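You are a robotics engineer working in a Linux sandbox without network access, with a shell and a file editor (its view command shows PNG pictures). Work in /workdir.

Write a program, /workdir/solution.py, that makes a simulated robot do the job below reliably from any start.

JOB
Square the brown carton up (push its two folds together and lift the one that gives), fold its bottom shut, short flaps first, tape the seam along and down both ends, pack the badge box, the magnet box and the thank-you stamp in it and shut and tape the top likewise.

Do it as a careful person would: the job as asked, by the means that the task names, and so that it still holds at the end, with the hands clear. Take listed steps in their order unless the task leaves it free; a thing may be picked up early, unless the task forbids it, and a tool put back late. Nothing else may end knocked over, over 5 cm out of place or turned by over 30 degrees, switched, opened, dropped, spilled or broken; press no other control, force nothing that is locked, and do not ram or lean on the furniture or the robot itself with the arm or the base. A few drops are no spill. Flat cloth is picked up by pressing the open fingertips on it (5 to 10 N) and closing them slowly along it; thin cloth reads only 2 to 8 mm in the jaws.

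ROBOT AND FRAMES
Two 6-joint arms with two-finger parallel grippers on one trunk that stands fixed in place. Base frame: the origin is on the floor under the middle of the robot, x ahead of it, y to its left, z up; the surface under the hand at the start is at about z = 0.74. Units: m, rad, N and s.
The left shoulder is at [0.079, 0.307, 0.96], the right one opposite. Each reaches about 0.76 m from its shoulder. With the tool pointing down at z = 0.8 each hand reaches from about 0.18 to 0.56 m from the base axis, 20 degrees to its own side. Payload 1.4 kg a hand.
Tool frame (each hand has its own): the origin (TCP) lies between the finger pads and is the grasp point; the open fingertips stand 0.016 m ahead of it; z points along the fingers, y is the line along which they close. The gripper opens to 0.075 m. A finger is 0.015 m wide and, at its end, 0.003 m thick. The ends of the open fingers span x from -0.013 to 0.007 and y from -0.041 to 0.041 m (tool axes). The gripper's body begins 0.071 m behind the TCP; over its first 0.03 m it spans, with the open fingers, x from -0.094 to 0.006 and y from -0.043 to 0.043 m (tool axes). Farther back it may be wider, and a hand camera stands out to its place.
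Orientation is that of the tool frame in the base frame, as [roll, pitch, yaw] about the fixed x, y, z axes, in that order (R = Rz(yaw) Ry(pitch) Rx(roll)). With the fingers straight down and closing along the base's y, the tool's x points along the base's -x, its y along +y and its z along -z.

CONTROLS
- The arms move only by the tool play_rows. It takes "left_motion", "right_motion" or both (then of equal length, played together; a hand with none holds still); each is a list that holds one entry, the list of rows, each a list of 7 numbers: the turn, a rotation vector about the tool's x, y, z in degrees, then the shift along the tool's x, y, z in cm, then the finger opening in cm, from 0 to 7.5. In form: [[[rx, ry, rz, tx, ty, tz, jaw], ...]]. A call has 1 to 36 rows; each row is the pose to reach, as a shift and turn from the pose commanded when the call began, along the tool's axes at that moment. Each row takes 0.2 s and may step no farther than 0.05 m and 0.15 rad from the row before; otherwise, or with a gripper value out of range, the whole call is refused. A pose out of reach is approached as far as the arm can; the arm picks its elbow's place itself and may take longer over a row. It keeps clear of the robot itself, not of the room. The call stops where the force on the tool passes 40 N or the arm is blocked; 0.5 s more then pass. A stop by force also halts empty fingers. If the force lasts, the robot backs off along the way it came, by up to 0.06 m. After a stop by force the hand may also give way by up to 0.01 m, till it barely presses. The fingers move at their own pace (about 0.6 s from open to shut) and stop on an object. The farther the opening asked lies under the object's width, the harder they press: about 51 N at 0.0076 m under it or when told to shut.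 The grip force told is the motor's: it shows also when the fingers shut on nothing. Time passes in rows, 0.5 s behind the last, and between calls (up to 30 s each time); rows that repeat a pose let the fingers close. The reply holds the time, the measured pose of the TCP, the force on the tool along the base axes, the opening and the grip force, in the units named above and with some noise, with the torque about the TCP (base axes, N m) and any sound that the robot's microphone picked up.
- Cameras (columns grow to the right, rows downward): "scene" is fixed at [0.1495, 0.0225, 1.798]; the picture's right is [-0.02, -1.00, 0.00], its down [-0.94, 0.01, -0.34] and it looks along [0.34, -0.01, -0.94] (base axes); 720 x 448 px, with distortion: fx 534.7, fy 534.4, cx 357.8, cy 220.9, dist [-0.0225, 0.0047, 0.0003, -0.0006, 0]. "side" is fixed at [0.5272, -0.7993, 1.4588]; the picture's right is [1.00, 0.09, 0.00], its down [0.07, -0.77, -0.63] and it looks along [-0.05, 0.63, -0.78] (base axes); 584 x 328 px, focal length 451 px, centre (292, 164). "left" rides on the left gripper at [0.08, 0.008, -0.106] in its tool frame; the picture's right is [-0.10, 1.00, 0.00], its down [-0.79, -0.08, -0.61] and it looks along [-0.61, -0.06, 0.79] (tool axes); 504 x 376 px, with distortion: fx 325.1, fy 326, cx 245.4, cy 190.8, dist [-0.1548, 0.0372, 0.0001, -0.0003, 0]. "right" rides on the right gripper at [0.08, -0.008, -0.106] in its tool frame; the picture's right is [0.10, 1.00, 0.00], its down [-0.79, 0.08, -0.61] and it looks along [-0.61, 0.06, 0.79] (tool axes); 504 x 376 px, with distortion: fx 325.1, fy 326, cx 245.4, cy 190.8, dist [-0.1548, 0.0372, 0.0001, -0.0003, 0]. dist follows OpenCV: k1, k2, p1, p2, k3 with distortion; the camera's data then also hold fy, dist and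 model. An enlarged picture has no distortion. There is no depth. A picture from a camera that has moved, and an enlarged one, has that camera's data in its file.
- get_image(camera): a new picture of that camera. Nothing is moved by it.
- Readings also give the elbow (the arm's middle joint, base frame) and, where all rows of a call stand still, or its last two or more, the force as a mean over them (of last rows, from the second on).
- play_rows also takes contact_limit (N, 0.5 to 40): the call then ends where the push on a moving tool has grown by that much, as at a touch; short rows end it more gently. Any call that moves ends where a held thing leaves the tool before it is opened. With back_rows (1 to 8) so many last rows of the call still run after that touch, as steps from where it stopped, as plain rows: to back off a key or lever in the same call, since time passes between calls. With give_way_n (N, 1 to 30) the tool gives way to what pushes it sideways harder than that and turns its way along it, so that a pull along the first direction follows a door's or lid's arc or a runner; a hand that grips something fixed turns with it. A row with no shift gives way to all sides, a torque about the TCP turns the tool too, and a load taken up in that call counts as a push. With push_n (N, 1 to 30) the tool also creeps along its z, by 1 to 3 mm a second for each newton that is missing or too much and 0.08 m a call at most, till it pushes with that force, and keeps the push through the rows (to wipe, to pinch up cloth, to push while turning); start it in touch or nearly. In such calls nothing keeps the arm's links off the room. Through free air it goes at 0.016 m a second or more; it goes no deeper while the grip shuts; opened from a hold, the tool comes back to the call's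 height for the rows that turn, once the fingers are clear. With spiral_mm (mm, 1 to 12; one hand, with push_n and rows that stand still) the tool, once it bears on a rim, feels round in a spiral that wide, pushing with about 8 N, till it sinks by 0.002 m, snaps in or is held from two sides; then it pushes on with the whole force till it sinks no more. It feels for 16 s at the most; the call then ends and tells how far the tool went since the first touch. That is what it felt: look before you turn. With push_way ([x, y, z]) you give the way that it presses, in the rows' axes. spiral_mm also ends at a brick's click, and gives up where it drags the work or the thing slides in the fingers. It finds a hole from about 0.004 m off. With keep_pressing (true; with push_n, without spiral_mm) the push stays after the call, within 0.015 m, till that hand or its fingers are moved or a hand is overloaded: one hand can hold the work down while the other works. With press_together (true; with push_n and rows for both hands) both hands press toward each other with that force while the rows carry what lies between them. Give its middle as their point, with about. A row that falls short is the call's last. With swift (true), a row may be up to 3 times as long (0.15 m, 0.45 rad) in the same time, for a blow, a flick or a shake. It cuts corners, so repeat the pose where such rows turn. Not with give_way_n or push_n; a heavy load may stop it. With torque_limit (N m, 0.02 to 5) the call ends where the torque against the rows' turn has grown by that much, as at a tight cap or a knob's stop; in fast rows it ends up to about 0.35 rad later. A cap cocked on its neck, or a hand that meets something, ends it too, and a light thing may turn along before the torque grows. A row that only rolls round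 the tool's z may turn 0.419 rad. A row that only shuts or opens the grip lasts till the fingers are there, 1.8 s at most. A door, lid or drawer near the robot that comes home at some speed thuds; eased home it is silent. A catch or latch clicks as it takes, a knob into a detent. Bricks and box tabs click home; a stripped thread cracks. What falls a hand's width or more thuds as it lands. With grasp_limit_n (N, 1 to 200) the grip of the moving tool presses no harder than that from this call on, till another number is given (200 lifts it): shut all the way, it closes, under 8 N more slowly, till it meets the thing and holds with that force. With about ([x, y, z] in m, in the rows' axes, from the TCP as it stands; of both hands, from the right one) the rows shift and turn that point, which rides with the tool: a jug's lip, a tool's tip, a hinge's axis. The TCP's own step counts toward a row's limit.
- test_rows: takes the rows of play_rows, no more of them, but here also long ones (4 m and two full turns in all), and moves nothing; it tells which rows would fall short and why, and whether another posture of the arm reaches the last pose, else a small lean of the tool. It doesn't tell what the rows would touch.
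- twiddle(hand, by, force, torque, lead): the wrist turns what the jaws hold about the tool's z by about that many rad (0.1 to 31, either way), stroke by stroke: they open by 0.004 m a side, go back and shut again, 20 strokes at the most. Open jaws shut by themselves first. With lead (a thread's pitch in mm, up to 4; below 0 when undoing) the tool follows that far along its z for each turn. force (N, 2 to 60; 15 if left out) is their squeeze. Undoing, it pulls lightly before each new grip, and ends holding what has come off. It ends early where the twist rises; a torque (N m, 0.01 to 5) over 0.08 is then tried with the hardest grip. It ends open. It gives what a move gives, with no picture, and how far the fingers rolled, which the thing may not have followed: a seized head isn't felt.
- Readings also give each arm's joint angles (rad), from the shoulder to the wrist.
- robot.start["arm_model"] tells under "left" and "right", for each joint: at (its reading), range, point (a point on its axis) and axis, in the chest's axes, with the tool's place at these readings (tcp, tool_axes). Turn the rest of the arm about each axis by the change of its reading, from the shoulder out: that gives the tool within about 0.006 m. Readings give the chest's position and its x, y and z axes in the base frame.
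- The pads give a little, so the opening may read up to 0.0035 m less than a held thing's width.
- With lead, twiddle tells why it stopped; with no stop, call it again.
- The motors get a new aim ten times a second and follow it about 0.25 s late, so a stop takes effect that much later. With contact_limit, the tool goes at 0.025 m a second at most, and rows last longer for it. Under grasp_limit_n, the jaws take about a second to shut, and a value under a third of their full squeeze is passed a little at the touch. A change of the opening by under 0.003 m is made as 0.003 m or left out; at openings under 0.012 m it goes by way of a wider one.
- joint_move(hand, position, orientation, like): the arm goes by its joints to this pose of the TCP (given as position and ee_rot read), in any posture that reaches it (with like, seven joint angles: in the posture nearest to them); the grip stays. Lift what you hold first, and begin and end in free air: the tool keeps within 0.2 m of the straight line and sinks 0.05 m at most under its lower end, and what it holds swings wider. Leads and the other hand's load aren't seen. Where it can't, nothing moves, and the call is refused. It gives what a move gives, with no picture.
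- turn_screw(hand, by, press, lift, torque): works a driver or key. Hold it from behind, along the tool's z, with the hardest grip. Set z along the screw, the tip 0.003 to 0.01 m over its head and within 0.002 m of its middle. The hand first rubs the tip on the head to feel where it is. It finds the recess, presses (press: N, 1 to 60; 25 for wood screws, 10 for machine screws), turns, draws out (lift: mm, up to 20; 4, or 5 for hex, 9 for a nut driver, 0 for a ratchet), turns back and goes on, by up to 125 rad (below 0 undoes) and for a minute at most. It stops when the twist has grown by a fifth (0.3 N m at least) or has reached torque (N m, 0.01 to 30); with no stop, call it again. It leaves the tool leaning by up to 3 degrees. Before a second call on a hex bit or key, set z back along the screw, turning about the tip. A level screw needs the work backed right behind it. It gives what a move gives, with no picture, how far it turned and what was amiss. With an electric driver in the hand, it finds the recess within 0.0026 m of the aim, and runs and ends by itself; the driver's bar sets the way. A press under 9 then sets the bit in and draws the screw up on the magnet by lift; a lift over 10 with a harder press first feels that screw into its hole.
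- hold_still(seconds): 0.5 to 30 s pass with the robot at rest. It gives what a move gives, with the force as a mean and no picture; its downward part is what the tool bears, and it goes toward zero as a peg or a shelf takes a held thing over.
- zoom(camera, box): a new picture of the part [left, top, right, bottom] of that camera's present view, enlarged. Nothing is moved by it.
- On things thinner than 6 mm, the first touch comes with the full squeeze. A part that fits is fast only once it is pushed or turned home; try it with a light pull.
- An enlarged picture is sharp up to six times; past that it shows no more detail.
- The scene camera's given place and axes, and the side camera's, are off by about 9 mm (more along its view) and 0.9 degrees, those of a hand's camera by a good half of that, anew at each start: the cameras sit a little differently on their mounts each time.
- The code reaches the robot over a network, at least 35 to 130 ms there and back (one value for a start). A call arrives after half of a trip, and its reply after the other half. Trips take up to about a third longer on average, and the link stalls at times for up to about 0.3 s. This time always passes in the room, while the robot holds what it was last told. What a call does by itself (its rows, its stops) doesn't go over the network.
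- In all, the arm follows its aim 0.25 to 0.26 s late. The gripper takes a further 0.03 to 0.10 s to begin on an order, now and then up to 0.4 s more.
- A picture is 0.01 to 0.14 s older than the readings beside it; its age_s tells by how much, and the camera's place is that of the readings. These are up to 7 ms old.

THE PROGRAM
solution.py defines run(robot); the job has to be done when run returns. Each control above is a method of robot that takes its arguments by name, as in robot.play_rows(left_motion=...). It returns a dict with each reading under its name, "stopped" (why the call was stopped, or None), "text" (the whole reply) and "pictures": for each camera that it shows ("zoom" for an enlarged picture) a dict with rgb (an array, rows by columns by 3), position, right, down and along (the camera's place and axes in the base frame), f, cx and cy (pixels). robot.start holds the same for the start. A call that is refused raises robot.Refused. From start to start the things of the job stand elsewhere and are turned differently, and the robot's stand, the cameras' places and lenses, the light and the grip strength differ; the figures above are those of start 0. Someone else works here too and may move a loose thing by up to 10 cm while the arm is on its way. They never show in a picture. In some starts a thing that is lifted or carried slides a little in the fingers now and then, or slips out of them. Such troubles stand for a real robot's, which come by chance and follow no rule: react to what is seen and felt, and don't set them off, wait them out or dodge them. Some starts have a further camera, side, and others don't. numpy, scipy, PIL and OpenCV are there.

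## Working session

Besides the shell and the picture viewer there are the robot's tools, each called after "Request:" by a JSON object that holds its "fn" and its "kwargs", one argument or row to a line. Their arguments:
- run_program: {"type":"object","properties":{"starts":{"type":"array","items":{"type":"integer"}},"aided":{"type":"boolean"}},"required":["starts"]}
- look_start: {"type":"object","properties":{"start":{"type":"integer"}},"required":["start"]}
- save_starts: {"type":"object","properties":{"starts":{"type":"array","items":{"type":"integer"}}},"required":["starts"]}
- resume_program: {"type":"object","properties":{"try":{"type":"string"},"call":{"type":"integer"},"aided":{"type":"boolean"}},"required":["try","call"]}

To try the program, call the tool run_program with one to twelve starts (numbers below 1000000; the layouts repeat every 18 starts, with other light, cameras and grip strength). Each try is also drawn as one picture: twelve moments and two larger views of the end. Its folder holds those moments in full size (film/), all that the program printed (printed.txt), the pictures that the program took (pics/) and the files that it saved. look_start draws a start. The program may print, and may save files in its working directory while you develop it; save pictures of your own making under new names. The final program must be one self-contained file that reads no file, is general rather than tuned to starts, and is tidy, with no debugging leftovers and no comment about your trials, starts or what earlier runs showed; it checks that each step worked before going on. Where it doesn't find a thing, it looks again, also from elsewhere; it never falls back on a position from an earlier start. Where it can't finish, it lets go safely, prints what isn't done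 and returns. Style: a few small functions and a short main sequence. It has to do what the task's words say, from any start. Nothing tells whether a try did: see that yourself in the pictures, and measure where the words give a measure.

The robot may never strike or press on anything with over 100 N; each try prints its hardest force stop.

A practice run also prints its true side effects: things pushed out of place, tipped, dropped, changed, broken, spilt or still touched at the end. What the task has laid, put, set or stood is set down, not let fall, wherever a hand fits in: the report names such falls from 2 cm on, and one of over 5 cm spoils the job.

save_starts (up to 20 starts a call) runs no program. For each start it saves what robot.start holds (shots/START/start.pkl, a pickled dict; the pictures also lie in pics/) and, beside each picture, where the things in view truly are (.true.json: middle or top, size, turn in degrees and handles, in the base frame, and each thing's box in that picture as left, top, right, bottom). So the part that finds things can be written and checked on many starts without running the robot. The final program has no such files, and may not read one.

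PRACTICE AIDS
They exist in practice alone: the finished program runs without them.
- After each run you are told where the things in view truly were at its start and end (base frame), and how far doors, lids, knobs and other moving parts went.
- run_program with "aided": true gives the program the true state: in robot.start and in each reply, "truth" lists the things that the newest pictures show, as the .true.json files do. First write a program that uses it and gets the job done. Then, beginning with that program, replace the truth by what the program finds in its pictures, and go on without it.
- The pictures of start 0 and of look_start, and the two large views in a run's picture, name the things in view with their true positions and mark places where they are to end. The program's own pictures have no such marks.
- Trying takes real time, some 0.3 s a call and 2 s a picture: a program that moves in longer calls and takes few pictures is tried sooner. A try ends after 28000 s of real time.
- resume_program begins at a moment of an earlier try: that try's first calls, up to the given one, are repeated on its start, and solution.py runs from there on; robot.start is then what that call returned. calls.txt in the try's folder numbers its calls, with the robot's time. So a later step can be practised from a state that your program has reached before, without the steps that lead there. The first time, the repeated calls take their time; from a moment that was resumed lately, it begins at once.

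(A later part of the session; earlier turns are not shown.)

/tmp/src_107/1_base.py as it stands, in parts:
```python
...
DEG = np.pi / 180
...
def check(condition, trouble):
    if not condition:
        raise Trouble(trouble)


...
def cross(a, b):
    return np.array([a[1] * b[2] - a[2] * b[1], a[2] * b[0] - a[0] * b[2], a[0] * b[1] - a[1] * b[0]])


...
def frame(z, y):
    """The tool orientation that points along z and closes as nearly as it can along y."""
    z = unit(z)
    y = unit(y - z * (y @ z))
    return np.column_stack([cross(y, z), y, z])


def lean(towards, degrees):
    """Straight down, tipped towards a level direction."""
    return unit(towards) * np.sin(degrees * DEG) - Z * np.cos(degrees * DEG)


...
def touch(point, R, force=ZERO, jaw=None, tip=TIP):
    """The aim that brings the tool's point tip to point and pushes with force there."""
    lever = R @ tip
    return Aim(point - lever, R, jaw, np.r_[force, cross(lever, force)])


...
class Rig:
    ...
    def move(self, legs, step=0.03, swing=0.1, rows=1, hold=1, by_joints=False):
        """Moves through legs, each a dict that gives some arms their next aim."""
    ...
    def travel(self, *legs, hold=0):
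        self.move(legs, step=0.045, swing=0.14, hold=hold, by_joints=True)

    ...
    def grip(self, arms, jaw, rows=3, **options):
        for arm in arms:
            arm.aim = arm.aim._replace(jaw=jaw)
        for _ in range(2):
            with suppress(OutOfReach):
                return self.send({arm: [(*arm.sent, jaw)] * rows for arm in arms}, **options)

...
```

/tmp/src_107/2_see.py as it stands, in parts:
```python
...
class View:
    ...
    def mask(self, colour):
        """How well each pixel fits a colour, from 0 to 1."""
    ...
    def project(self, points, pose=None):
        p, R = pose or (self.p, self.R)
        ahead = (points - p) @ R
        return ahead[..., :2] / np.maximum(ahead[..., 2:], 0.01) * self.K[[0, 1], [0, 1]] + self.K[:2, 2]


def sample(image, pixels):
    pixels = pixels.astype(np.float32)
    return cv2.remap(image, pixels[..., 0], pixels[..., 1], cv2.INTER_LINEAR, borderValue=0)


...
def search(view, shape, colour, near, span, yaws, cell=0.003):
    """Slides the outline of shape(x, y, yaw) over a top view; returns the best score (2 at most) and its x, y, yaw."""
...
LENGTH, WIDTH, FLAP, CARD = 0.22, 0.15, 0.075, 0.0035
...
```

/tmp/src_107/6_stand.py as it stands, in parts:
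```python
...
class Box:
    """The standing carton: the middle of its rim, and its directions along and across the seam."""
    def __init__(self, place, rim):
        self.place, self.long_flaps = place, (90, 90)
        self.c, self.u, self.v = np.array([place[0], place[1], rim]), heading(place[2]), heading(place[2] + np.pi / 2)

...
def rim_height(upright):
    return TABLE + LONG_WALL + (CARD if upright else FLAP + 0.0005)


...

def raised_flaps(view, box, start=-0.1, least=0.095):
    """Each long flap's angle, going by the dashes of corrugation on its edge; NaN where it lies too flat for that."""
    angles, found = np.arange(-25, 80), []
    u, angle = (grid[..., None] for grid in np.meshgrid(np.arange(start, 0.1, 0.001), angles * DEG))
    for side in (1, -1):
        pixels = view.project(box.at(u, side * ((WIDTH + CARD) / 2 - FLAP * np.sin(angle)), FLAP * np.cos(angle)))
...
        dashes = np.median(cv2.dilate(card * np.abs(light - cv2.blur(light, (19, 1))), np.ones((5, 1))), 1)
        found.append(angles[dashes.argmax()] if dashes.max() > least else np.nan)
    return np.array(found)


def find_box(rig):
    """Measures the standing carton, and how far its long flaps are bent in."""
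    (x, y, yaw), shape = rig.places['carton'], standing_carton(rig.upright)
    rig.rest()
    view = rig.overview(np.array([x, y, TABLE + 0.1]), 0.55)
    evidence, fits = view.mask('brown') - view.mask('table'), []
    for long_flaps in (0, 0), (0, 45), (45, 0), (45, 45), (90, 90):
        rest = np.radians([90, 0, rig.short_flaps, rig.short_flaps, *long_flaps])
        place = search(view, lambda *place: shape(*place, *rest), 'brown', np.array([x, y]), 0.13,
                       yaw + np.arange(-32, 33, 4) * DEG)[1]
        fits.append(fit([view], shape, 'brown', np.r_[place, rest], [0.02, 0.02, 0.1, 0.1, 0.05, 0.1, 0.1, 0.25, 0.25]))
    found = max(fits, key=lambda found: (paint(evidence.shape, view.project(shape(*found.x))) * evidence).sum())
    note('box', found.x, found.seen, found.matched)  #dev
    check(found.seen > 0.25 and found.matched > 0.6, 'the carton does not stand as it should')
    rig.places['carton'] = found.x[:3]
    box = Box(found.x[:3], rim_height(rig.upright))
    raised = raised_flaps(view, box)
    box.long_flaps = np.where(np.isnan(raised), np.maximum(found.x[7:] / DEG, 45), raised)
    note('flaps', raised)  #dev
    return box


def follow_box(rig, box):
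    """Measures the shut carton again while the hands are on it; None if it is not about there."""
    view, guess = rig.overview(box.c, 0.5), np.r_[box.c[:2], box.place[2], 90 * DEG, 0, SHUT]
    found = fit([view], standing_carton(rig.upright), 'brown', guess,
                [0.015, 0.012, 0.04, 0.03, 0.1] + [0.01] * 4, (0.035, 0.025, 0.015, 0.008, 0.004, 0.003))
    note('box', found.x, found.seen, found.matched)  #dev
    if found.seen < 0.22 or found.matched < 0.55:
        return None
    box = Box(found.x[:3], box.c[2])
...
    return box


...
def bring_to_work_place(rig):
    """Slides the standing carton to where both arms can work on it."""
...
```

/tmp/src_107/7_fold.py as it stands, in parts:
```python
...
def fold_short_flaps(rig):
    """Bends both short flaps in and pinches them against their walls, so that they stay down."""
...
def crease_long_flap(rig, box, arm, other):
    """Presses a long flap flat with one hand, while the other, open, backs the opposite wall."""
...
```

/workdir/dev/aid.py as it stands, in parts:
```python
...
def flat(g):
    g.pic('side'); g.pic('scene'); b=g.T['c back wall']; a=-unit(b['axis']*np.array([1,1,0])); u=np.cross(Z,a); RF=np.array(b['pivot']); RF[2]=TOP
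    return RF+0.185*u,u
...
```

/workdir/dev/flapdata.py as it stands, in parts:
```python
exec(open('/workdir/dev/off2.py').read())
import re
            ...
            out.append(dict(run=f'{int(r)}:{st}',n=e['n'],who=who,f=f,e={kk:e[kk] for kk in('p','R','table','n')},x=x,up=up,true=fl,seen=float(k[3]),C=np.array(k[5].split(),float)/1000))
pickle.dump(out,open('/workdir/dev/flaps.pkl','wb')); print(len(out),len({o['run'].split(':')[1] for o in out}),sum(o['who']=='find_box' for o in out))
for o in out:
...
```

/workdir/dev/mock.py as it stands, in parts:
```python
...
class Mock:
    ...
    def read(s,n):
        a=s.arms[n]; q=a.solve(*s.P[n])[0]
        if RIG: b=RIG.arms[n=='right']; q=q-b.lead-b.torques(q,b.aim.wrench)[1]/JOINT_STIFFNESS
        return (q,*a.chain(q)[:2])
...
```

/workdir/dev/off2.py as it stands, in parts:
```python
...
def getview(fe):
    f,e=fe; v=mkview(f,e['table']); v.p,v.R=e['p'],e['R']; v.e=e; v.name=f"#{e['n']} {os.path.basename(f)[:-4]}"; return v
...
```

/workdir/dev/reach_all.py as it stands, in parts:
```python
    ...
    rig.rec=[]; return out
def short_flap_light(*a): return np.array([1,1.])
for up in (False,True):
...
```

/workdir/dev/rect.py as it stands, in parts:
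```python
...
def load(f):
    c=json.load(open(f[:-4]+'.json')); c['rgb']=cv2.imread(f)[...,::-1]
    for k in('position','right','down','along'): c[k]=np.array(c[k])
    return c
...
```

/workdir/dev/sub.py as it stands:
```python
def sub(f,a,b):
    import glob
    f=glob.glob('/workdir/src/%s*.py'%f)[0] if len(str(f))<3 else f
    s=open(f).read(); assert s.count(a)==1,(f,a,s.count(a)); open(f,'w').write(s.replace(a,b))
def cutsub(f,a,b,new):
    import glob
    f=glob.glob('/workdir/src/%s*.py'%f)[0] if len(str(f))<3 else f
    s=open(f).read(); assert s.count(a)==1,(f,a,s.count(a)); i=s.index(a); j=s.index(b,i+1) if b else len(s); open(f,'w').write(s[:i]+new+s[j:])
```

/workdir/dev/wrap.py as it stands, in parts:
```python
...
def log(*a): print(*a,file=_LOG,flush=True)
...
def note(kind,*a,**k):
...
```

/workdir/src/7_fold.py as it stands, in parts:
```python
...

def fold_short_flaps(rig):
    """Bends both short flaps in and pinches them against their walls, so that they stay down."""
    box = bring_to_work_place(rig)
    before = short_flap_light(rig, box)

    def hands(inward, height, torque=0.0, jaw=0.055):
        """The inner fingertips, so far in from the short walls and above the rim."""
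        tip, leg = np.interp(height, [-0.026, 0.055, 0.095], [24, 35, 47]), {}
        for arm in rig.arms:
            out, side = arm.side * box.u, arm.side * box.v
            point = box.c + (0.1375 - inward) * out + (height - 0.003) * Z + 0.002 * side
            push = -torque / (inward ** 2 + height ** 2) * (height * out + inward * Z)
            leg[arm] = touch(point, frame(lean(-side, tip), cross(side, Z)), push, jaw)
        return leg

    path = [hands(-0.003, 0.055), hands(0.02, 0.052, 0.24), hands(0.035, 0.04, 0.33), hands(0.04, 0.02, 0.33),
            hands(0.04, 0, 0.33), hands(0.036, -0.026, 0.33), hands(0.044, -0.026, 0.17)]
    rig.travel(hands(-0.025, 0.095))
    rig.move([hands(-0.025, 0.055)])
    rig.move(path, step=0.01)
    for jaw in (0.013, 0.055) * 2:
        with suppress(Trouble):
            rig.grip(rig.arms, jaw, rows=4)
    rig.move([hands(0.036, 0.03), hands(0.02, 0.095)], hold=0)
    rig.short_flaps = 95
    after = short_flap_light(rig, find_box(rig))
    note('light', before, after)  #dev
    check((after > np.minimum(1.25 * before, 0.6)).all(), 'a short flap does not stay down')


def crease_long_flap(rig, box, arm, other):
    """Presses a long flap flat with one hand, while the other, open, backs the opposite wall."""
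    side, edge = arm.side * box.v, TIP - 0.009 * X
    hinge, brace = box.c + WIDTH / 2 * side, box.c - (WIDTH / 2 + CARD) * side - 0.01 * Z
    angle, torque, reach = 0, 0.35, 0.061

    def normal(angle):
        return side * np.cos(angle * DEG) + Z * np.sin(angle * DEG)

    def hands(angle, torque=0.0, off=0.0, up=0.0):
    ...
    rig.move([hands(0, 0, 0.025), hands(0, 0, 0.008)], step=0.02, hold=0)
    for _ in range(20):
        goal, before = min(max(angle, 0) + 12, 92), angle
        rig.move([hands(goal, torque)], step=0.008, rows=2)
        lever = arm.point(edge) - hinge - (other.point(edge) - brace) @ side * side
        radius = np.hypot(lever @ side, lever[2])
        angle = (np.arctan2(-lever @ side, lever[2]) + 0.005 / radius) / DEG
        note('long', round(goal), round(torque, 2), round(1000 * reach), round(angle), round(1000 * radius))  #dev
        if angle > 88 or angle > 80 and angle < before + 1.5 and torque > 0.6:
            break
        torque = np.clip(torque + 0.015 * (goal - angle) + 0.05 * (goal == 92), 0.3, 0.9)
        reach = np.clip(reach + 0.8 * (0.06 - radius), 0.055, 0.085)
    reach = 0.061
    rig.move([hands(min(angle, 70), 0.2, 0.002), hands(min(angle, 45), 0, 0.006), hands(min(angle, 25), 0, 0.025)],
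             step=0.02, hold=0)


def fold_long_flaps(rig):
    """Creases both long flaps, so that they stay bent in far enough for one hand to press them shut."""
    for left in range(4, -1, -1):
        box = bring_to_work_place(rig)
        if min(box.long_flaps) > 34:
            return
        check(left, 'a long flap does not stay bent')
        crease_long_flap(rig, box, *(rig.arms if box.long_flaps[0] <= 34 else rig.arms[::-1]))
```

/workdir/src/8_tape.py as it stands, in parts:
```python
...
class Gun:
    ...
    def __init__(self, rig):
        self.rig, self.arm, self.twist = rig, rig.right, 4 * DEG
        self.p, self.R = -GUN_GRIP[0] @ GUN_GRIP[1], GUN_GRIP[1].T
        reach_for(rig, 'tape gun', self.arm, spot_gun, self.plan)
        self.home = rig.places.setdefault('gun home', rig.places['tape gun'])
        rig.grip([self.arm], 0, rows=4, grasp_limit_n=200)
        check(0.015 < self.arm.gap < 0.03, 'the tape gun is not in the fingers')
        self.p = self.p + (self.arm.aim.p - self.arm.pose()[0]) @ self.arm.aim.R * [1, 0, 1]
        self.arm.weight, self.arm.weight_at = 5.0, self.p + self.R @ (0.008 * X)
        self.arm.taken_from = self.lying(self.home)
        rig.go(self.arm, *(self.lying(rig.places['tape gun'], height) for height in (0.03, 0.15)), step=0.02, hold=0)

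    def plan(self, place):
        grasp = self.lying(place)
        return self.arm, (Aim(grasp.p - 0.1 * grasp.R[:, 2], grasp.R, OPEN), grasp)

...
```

```bash
cd /workdir && python3 - <<'E'
exec(open('dev/sub.py').read())
cutsub(6,'def raised_flaps','def find_box','''def flap_angle(view, box, out, start=-0.1, least=0.095):
    """A flap's angle, going by the dashes of corrugation on its edge; NaN if it lies too flat to show them."""
    along, hinge = (box.v, LENGTH / 2) if abs(out @ box.u) > 0.5 else (box.u, WIDTH / 2)
    angles, steps = np.arange(-25, 80)[:, None, None] * DEG, np.arange(start, 0.1, 0.001)[:, None] * WIDTH / 2 / hinge
    pixels = view.project(box.c + steps * along + (hinge - FLAP * np.sin(angles)) * out + FLAP * np.cos(angles) * Z)
    light, card = np.log(sample(view.light, pixels) + 1), cv2.blur(sample(view.mask('brown'), pixels), (19, 1)) > 0.5
    dashes = np.median(cv2.dilate(card * np.abs(light - cv2.blur(light, (19, 1))), np.ones((5, 1))), 1)
    return angles.flat[dashes.argmax()] / DEG if dashes.max() > least else np.nan


''')
E
python3 dev/flapdata.py | head -1
cat > /tmp/a.py <<'E'
exec(open('/workdir/dev/off2.py').read())
src=open('/workdir/src/6_stand.py').read(); a=src.index('def flap_angle'); b=src.index('def find_box')
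exec(src[a:b].replace("angles.flat[dashes.argmax()] / DEG if dashes.max() > least else np.nan","(angles.flat[dashes.argmax()] / DEG,dashes.max())"))
D=pickle.load(open('/workdir/dev/flaps.pkl','rb')); E=[]
for o in D:
    if o['who']!='find_box' or o['run'] in('88:5','81:5','102:14','99:16','90:0','66:5') or np.abs(o['x'][:2]-o['C'][:2]).max()>0.008: continue
    v=getview((o['f'],o['e'])); box=Box(o['x'][:3],rim_height(o['up'])); r=np.array([flap_angle(v,box,d) for d in(box.u,-box.u,box.v,-box.v)])
    for j in(0,2):
        t=o['true'][j:j+2]; q=r[j:j+2]
        if np.abs(q[:,0]-t[::-1])@q[:,1]<np.abs(q[:,0]-t)@q[:,1]: t=t[::-1]
        for k in(0,1):
            E.append((j,t[k],*q[k],o['true'][2:].max()))
            if q[k,1]>0.095 and abs(q[k,0]-t[k])>9 or t[k]<30 and q[k,1]<0.12 or j==0 and 20<t[k]<80 and q[k,1]<0.12: print(o['run'],o['n'],j,t[k],q[k],o['true'])
E=np.array(E)
for j in(0,2):
  for lo,hi in((-20,15),(15,60),(60,199)):
    k=(E[:,1]>lo)&(E[:,1]<=hi)&(E[:,0]==j); print(j,lo,hi,k.sum(),'score',np.percentile(E[k,3],[0,1,5,50,99,100]))
E
python3 /tmp/a.py | tail -40
```

```text
1284 36 1008
107:33 681 0 93.0 [66.     0.116] [93. 53.  1.  0.]
107:33 690 0 93.0 [66.     0.128] [93. 53.  1.  0.]
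107:33 750 0 93.0 [69.     0.123] [93. 53.  1.  0.]
107:33 760 0 93.0 [68.     0.148] [93. 53.  1.  0.]
107:33 765 0 93.0 [68.     0.137] [93. 53.  1.  0.]
107:33 790 0 93.0 [67.     0.137] [93. 53.  1.  0.]
107:33 800 0 93.0 [66.     0.105] [93. 53.  1.  0.]
107:33 825 0 93.0 [69.     0.139] [93. 53.  1.  0.]
107:33 835 0 93.0 [65.     0.104] [93. 53.  1.  0.]
107:33 860 0 93.0 [75.     0.118] [93. 53.  1.  0.]
107:33 870 0 93.0 [64.     0.103] [93. 53.  1.  0.]
107:33 895 0 93.0 [68.     0.141] [93. 53.  1.  0.]
107:33 905 0 93.0 [63.     0.103] [93. 53.  1.  0.]
107:33 910 0 93.0 [66.     0.112] [93. 53.  1.  0.]
107:33 935 0 93.0 [64.     0.125] [93. 53.  1.  0.]
107:33 945 0 93.0 [68.     0.117] [93. 53.  1.  0.]
107:33 970 0 93.0 [68.     0.101] [93. 53.  1.  0.]
107:33 980 0 93.0 [68.     0.112] [93. 53.  1.  0.]
107:33 1005 0 93.0 [71.     0.135] [93. 53.  1.  0.]
107:33 1040 0 93.0 [66.     0.104] [93. 53.  1.  0.]
107:33 1050 0 93.0 [70.     0.118] [93. 53.  1.  0.]
107:34 476 0 91.0 [73.     0.097] [91. 52.  1.  0.]
107:34 501 0 91.0 [69.     0.097] [91. 52.  1.  0.]
107:34 531 0 91.0 [74.     0.113] [91. 52.  1.  0.]
107:34 541 0 91.0 [69.     0.096] [91. 52.  1.  0.]
107:35 175 0 0.0 [1.    0.104] [ 0.  0.  1. -6.]
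107:35 345 0 0.0 [3.    0.098] [0. 0. 1. 1.]
107:35 356 0 0.0 [3.    0.101] [0. 0. 1. 1.]
107:35 366 0 0.0 [2.    0.097] [ 0.  0. -1.  1.]
107:35 376 0 0.0 [2.  0.1] [ 0.  0. -1.  1.]
107:35 385 0 0.0 [2.    0.101] [ 0.  0. -1.  1.]
107:35 394 0 0.0 [3.    0.097] [ 0.  0. -1.  1.]
107:35 403 0 0.0 [3.    0.104] [ 0.  0. -1.  1.]
107:35 413 0 0.0 [3.    0.101] [ 0.  0. -1.  1.]
0 -20 15 616 score [0.076 0.101 0.114 0.199 0.3   0.319]
0 15 60 66 score [0.157 0.161 0.168 0.181 0.2   0.205]
0 60 199 1260 score [0.    0.013 0.014 0.023 0.124 0.173]
2 -20 15 1139 score [0.121 0.148 0.165 0.24  0.355 0.37 ]
2 15 60 593 score [0.019 0.058 0.096 0.19  0.34  0.364]
2 60 199 210 score [0.01  0.01  0.011 0.016 0.049 0.053]
```

```bash
cd /workdir && python3 - <<'E'
exec(open('dev/sub.py').read())
cutsub(6,'def flap_angle','def find_box','''def flap_angle(view, box, out, usual, start=-1.0, least=0.095):
    """A flap's angle, going by the dashes of corrugation on its edge; usual if it lies too flat to show them."""
    along, hinge, half, most = (box.u, WIDTH / 2, 0.1, 80) if abs(out @ box.v) > 0.5 else (box.v, LENGTH / 2, 0.068, 59)
    angles, steps = np.arange(-25, most)[:, None, None] * DEG, np.arange(start * half, half, 0.001)[:, None]
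    pixels = view.project(box.c + steps * along + (hinge - FLAP * np.sin(angles)) * out + FLAP * np.cos(angles) * Z)
    light, card = np.log(sample(view.light, pixels) + 1), cv2.blur(sample(view.mask('brown'), pixels), (19, 1)) > 0.5
    dashes = np.median(cv2.dilate(card * np.abs(light - cv2.blur(light, (19, 1))), np.ones((5, 1))), 1)
    return angles.flat[dashes.argmax()] / DEG if dashes.max() > least else usual


''')
sub(6,'''    raised = raised_flaps(view, box)
    box.long_flaps = np.where(np.isnan(raised), np.maximum(found.x[7:] / DEG, 45), raised)
    note('flaps', raised)  #dev
''','''    box.short_flaps = [flap_angle(view, box, side * box.u, rig.short_flaps) for side in (1, -1)]
    box.long_flaps = [flap_angle(view, box, side * box.v, max(fitted / DEG, 45)) for side, fitted in zip((1, -1), found.x[7:])]
    note('flaps', np.round(box.short_flaps + box.long_flaps))  #dev
''')
sub(6,"self.place, self.long_flaps = place, (90, 90)","self.place, self.short_flaps, self.long_flaps = place, (95, 95), (90, 90)")
sub(6,"    check(np.isnan(raised_flaps(view, box, 0, 0.18)).all(), 'a long flap is not shut')","    check(all(flap_angle(view, box, side * box.v, 90, 0, 0.18) == 90 for side in (1, -1)), 'a long flap is not shut')")
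sub(6,'"""Measures the standing carton, and how far its long flaps are bent in."""','"""Measures the standing carton, and how far its upper flaps are bent in."""')
cutsub(7,'def short_flap_light','def crease_long_flap','''def fold_short_flaps(rig):
    """Bends both short flaps in and pinches them against their walls, so that they stay down."""
    box = bring_to_work_place(rig)

    def hands(inward, height, torque=0.0, jaw=0.07):
        """The inner fingertips, so far in from the short walls and above the rim."""
        tip, leg = np.interp(height, [-0.026, 0.055, 0.095], [24, 35, 47]), {}
        touching = np.arctan2(inward, height) / DEG > box.short_flaps
        for arm, touches in zip(rig.arms, touching):
            out, side = arm.side * box.u, arm.side * box.v
            point = box.c + (LENGTH / 2 + jaw / 2 - inward) * out + (height - 0.003) * Z + 0.002 * side
            push = -torque / (inward ** 2 + height ** 2) * (touching.all() * height * out + touches * inward * Z)
            leg[arm] = touch(point, frame(lean(-side, tip), cross(side, Z)), push, jaw)
        return leg

    rig.travel(hands(-0.025, 0.095, jaw=0.055))
    rig.move([hands(-0.025, 0.055, jaw=0.055)])
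    rig.short_flaps = 95
    rig.move([hands(-0.003, 0.055, jaw=0.055), hands(0.02, 0.052, 0.24, 0.055), hands(0.035, 0.04, 0.33),
              hands(0.04, 0.02, 0.33), hands(0.04, 0, 0.33), hands(0.036, -0.026, 0.33), hands(0.044, -0.026, 0.17, 0.055)],
             step=0.01)
    check(all(arm.point()[2] < box.c[2] - 0.018 for arm in rig.arms), 'a short flap does not go down')
    for jaw in (0.013, 0.055) * 2:
        with suppress(Trouble):
            rig.grip(rig.arms, jaw, rows=4)
    rig.move([hands(0.036, 0.03, jaw=0.055), hands(0.02, 0.095, jaw=0.055)], hold=0)
    check(min(find_box(rig).short_flaps) > 60, 'a short flap does not stay down')


''')
sub(7,'''        if angle > 88 or angle > 80 and angle < before + 1.5 and torque > 0.6:
''','''        if angle > 88 or angle < before + 1.5 and torque > (0.6 if angle > 80 else 0.89):
''')
sub(7,'''             step=0.02, hold=0)


def fold_long_flaps''','''             step=0.02, hold=0)
    return angle


def fold_long_flaps''')
sub(7,'''"""Presses a long flap flat with one hand, while the other, open, backs the opposite wall."""''','''"""Presses a long flap flat with one hand, while the other backs the opposite wall; returns the angle reached."""''')
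sub(7,'''        crease_long_flap(rig, box, *(rig.arms if box.long_flaps[0] <= 34 else rig.arms[::-1]))
''','''        reached = crease_long_flap(rig, box, *(rig.arms if box.long_flaps[0] <= 34 else rig.arms[::-1]))
        if reached < 40 and max(box.long_flaps) < 20:
            fold_short_flaps(rig)  # One of them is in the long flap's way.
''')
E
cat > /tmp/a.py <<'E'
exec(open('/workdir/dev/off2.py').read())
src=open('/workdir/src/6_stand.py').read(); a=src.index('def flap_angle'); b=src.index('def find_box')
exec(src[a:b].replace("angles.flat[dashes.argmax()] / DEG if dashes.max() > least else usual","(angles.flat[dashes.argmax()] / DEG,dashes.max())"))
D=pickle.load(open('/workdir/dev/flaps.pkl','rb')); E=[]
for o in D:
    if o['who']!='find_box' or o['run'] in('88:5','81:5','102:14','99:16','90:0','66:5') or np.abs(o['x'][:2]-o['C'][:2]).max()>0.008: continue
    v=getview((o['f'],o['e'])); box=Box(o['x'][:3],rim_height(o['up'])); r=np.array([flap_angle(v,box,d,0) for d in(box.u,-box.u,box.v,-box.v)])
    for j in(0,2):
        t=o['true'][j:j+2]; q=r[j:j+2]
        if np.abs(q[:,0]-t[::-1])@q[:,1]<np.abs(q[:,0]-t)@q[:,1]: t=t[::-1]
        for k in(0,1):
            E.append((j,t[k],*q[k],o['true'][2:].max()))
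            if q[k,1]>0.095 and abs(q[k,0]-t[k])>9 or t[k]<30 and q[k,1]<0.11 or j==0 and 20<t[k]<80 and q[k,1]<0.12: print(o['run'],o['n'],j,t[k],q[k],o['true'])
E=np.array(E)
for j in(0,2):
  for lo,hi in((-20,15),(15,60),(60,199)):
    k=(E[:,1]>lo)&(E[:,1]<=hi)&(E[:,0]==j); print(j,lo,hi,k.sum(),'score',np.percentile(E[k,3],[0,1,5,50,99,100]))
E
python3 /tmp/a.py | tail -20
# hand heights at the end of the short-flap path, and stalls while creasing, in earlier runs
python3 - <<'E'
import re,glob,numpy as np
H=[];S=[]
for f in sorted(glob.glob('/workdir/runs/09[489]_*/log.txt')+glob.glob('/workdir/runs/10[57]_*/log.txt')):
    L=open(f).read().split('\n'); k=0; prev=None
    for l in L:
        if ' fold_short_flaps |' in l:
            k+=1
            if k==3:
                m=re.search(r'\|l\[.*?\] e\[(.*?)\].*\|r\[.*?\] e\[(.*?)\]',l); H.append([int(x) for x in (m[1]+' '+m[2]).split()])
        elif l.startswith('=='): k=0
        if l.startswith('  long'):
            g,t,_,a,_=map(float,l.split()[1:])
            if g>12 and prev is not None and a<prev+1.5 and t>0.89 and a<=80 and '107_start3' not in f: S.append((f[14:-8],a))
            prev=a
H=np.array(H); print(len(H)); print(np.percentile(H,[0,5,50,95,97,100],axis=0)); print(S)
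E
```

```text
94:2 539 0 97.0 [53.     0.099] [97. 98. -1.  0.]
94:3 506 0 96.0 [52.     0.098] [96. 97. -1.  0.]
94:3 508 0 96.0 [54.     0.108] [96. 97. -1.  0.]
105:21 421 0 95.0 [52.     0.112] [95. 95. -2.  0.]
107:31 217 0 99.0 [-1.     0.096] [99. 99. 44. 46.]
107:31 218 0 99.0 [-1.     0.104] [99. 99. 44. 46.]
107:31 227 0 99.0 [-2.   0.1] [99. 99. 44. 46.]
107:33 170 0 0.0 [5.    0.098] [ 0.  0.  0. -5.]
0 -20 15 616 score [0.098 0.144 0.165 0.288 0.431 0.465]
0 15 60 66 score [0.226 0.228 0.242 0.264 0.292 0.294]
0 60 199 1260 score [0.    0.016 0.018 0.028 0.08  0.112]
2 -20 15 1139 score [0.121 0.148 0.165 0.24  0.355 0.37 ]
2 15 60 593 score [0.019 0.058 0.096 0.19  0.34  0.364]
2 60 199 210 score [0.01  0.01  0.011 0.016 0.049 0.053]
62
[[ -8.     2.   -15.   -10.    -8.    -8.  ]
 [ -4.     3.   -12.95  -8.95  -6.95  -6.  ]
 [ -1.     6.    -9.    -6.    -3.    -4.  ]
 [  2.     8.    -5.1   -3.    -1.    -2.  ]
 [  2.17   8.17   0.4   -3.    -1.    -1.83]
 [  3.    10.    19.    -3.     0.    -1.  ]]
[]
```

```bash
cd /workdir && wc -l src/* && cat src/7_fold.py
```

```text
  381 src/1_base.py
  214 src/2_see.py
  130 src/3_look.py
  122 src/4_items.py
  117 src/5_square.py
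  169 src/6_stand.py
   78 src/7_fold.py
  260 src/8_tape.py
   39 src/8_turn.py
   64 src/8_u_pack.py
   55 src/9_main.py
 1629 total


# ---- folding the flaps

def fold_short_flaps(rig):
    """Bends both short flaps in and pinches them against their walls, so that they stay down."""
    box = bring_to_work_place(rig)

    def hands(inward, height, torque=0.0, jaw=0.07):
        """The inner fingertips, so far in from the short walls and above the rim."""
        tip, leg = np.interp(height, [-0.026, 0.055, 0.095], [24, 35, 47]), {}
        touching = np.arctan2(inward, height) / DEG > box.short_flaps
        for arm, touches in zip(rig.arms, touching):
            out, side = arm.side * box.u, arm.side * box.v
            point = box.c + (LENGTH / 2 + jaw / 2 - inward) * out + (height - 0.003) * Z + 0.002 * side
            push = -torque / (inward ** 2 + height ** 2) * (touching.all() * height * out + touches * inward * Z)
            leg[arm] = touch(point, frame(lean(-side, tip), cross(side, Z)), push, jaw)
        return leg

    rig.travel(hands(-0.025, 0.095, jaw=0.055))
    rig.move([hands(-0.025, 0.055, jaw=0.055)])
    rig.short_flaps = 95
    rig.move([hands(-0.003, 0.055, jaw=0.055), hands(0.02, 0.052, 0.24, 0.055), hands(0.035, 0.04, 0.33),
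              hands(0.04, 0.02, 0.33), hands(0.04, 0, 0.33), hands(0.036, -0.026, 0.33), hands(0.044, -0.026, 0.17, 0.055)],
             step=0.01)
    check(all(arm.point()[2] < box.c[2] - 0.018 for arm in rig.arms), 'a short flap does not go down')
    for jaw in (0.013, 0.055) * 2:
        with suppress(Trouble):
            rig.grip(rig.arms, jaw, rows=4)
    rig.move([hands(0.036, 0.03, jaw=0.055), hands(0.02, 0.095, jaw=0.055)], hold=0)
    check(min(find_box(rig).short_flaps) > 60, 'a short flap does not stay down')


def crease_long_flap(rig, box, arm, other):
    """Presses a long flap flat with one hand, while the other backs the opposite wall; returns the angle reached."""
    side, edge = arm.side * box.v, TIP - 0.009 * X
    hinge, brace = box.c + WIDTH / 2 * side, box.c - (WIDTH / 2 + CARD) * side - 0.01 * Z
    angle, torque, reach = 0, 0.35, 0.061

    def normal(angle):
        return side * np.cos(angle * DEG) + Z * np.sin(angle * DEG)

    def hands(angle, torque=0.0, off=0.0, up=0.0):
        push = -torque / 0.058 * normal(np.interp(angle, [12, 60, 92], [0, 42, 88]))
        point = hinge + reach * normal(angle + 90) + (0.005 + off) * normal(angle) + up * Z
        return {arm: touch(point, frame(lean(-side, 18) + 0.3 * box.u, cross(side, Z)), push, 0, edge),
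                other: touch(brace - off * side + up * Z, frame(lean(side, 50), cross(Z, side)), -(push @ side) * side,
                             OPEN, edge)}

    rig.travel(hands(0, 0, 0.035, 0.04))
    rig.move([hands(0, 0, 0.025), hands(0, 0, 0.008)], step=0.02, hold=0)
    for _ in range(20):
        goal, before = min(max(angle, 0) + 12, 92), angle
        rig.move([hands(goal, torque)], step=0.008, rows=2)
        lever = arm.point(edge) - hinge - (other.point(edge) - brace) @ side * side
        radius = np.hypot(lever @ side, lever[2])
        angle = (np.arctan2(-lever @ side, lever[2]) + 0.005 / radius) / DEG
        note('long', round(goal), round(torque, 2), round(1000 * reach), round(angle), round(1000 * radius))  #dev
        if angle > 88 or angle < before + 1.5 and torque > (0.6 if angle > 80 else 0.89):
            break
        torque = np.clip(torque + 0.015 * (goal - angle) + 0.05 * (goal == 92), 0.3, 0.9)
        reach = np.clip(reach + 0.8 * (0.06 - radius), 0.055, 0.085)
    reach = 0.061
    rig.move([hands(min(angle, 70), 0.2, 0.002), hands(min(angle, 45), 0, 0.006), hands(min(angle, 25), 0, 0.025)],
             step=0.02, hold=0)
    return angle


def fold_long_flaps(rig):
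    """Creases both long flaps, so that they stay bent in far enough for one hand to press them shut."""
    for left in range(4, -1, -1):
        box = bring_to_work_place(rig)
        if min(box.long_flaps) > 34:
            return
        check(left, 'a long flap does not stay bent')
        reached = crease_long_flap(rig, box, *(rig.arms if box.long_flaps[0] <= 34 else rig.arms[::-1]))
        if reached < 40 and max(box.long_flaps) < 20:
            fold_short_flaps(rig)  # One of them is in the long flap's way.
```

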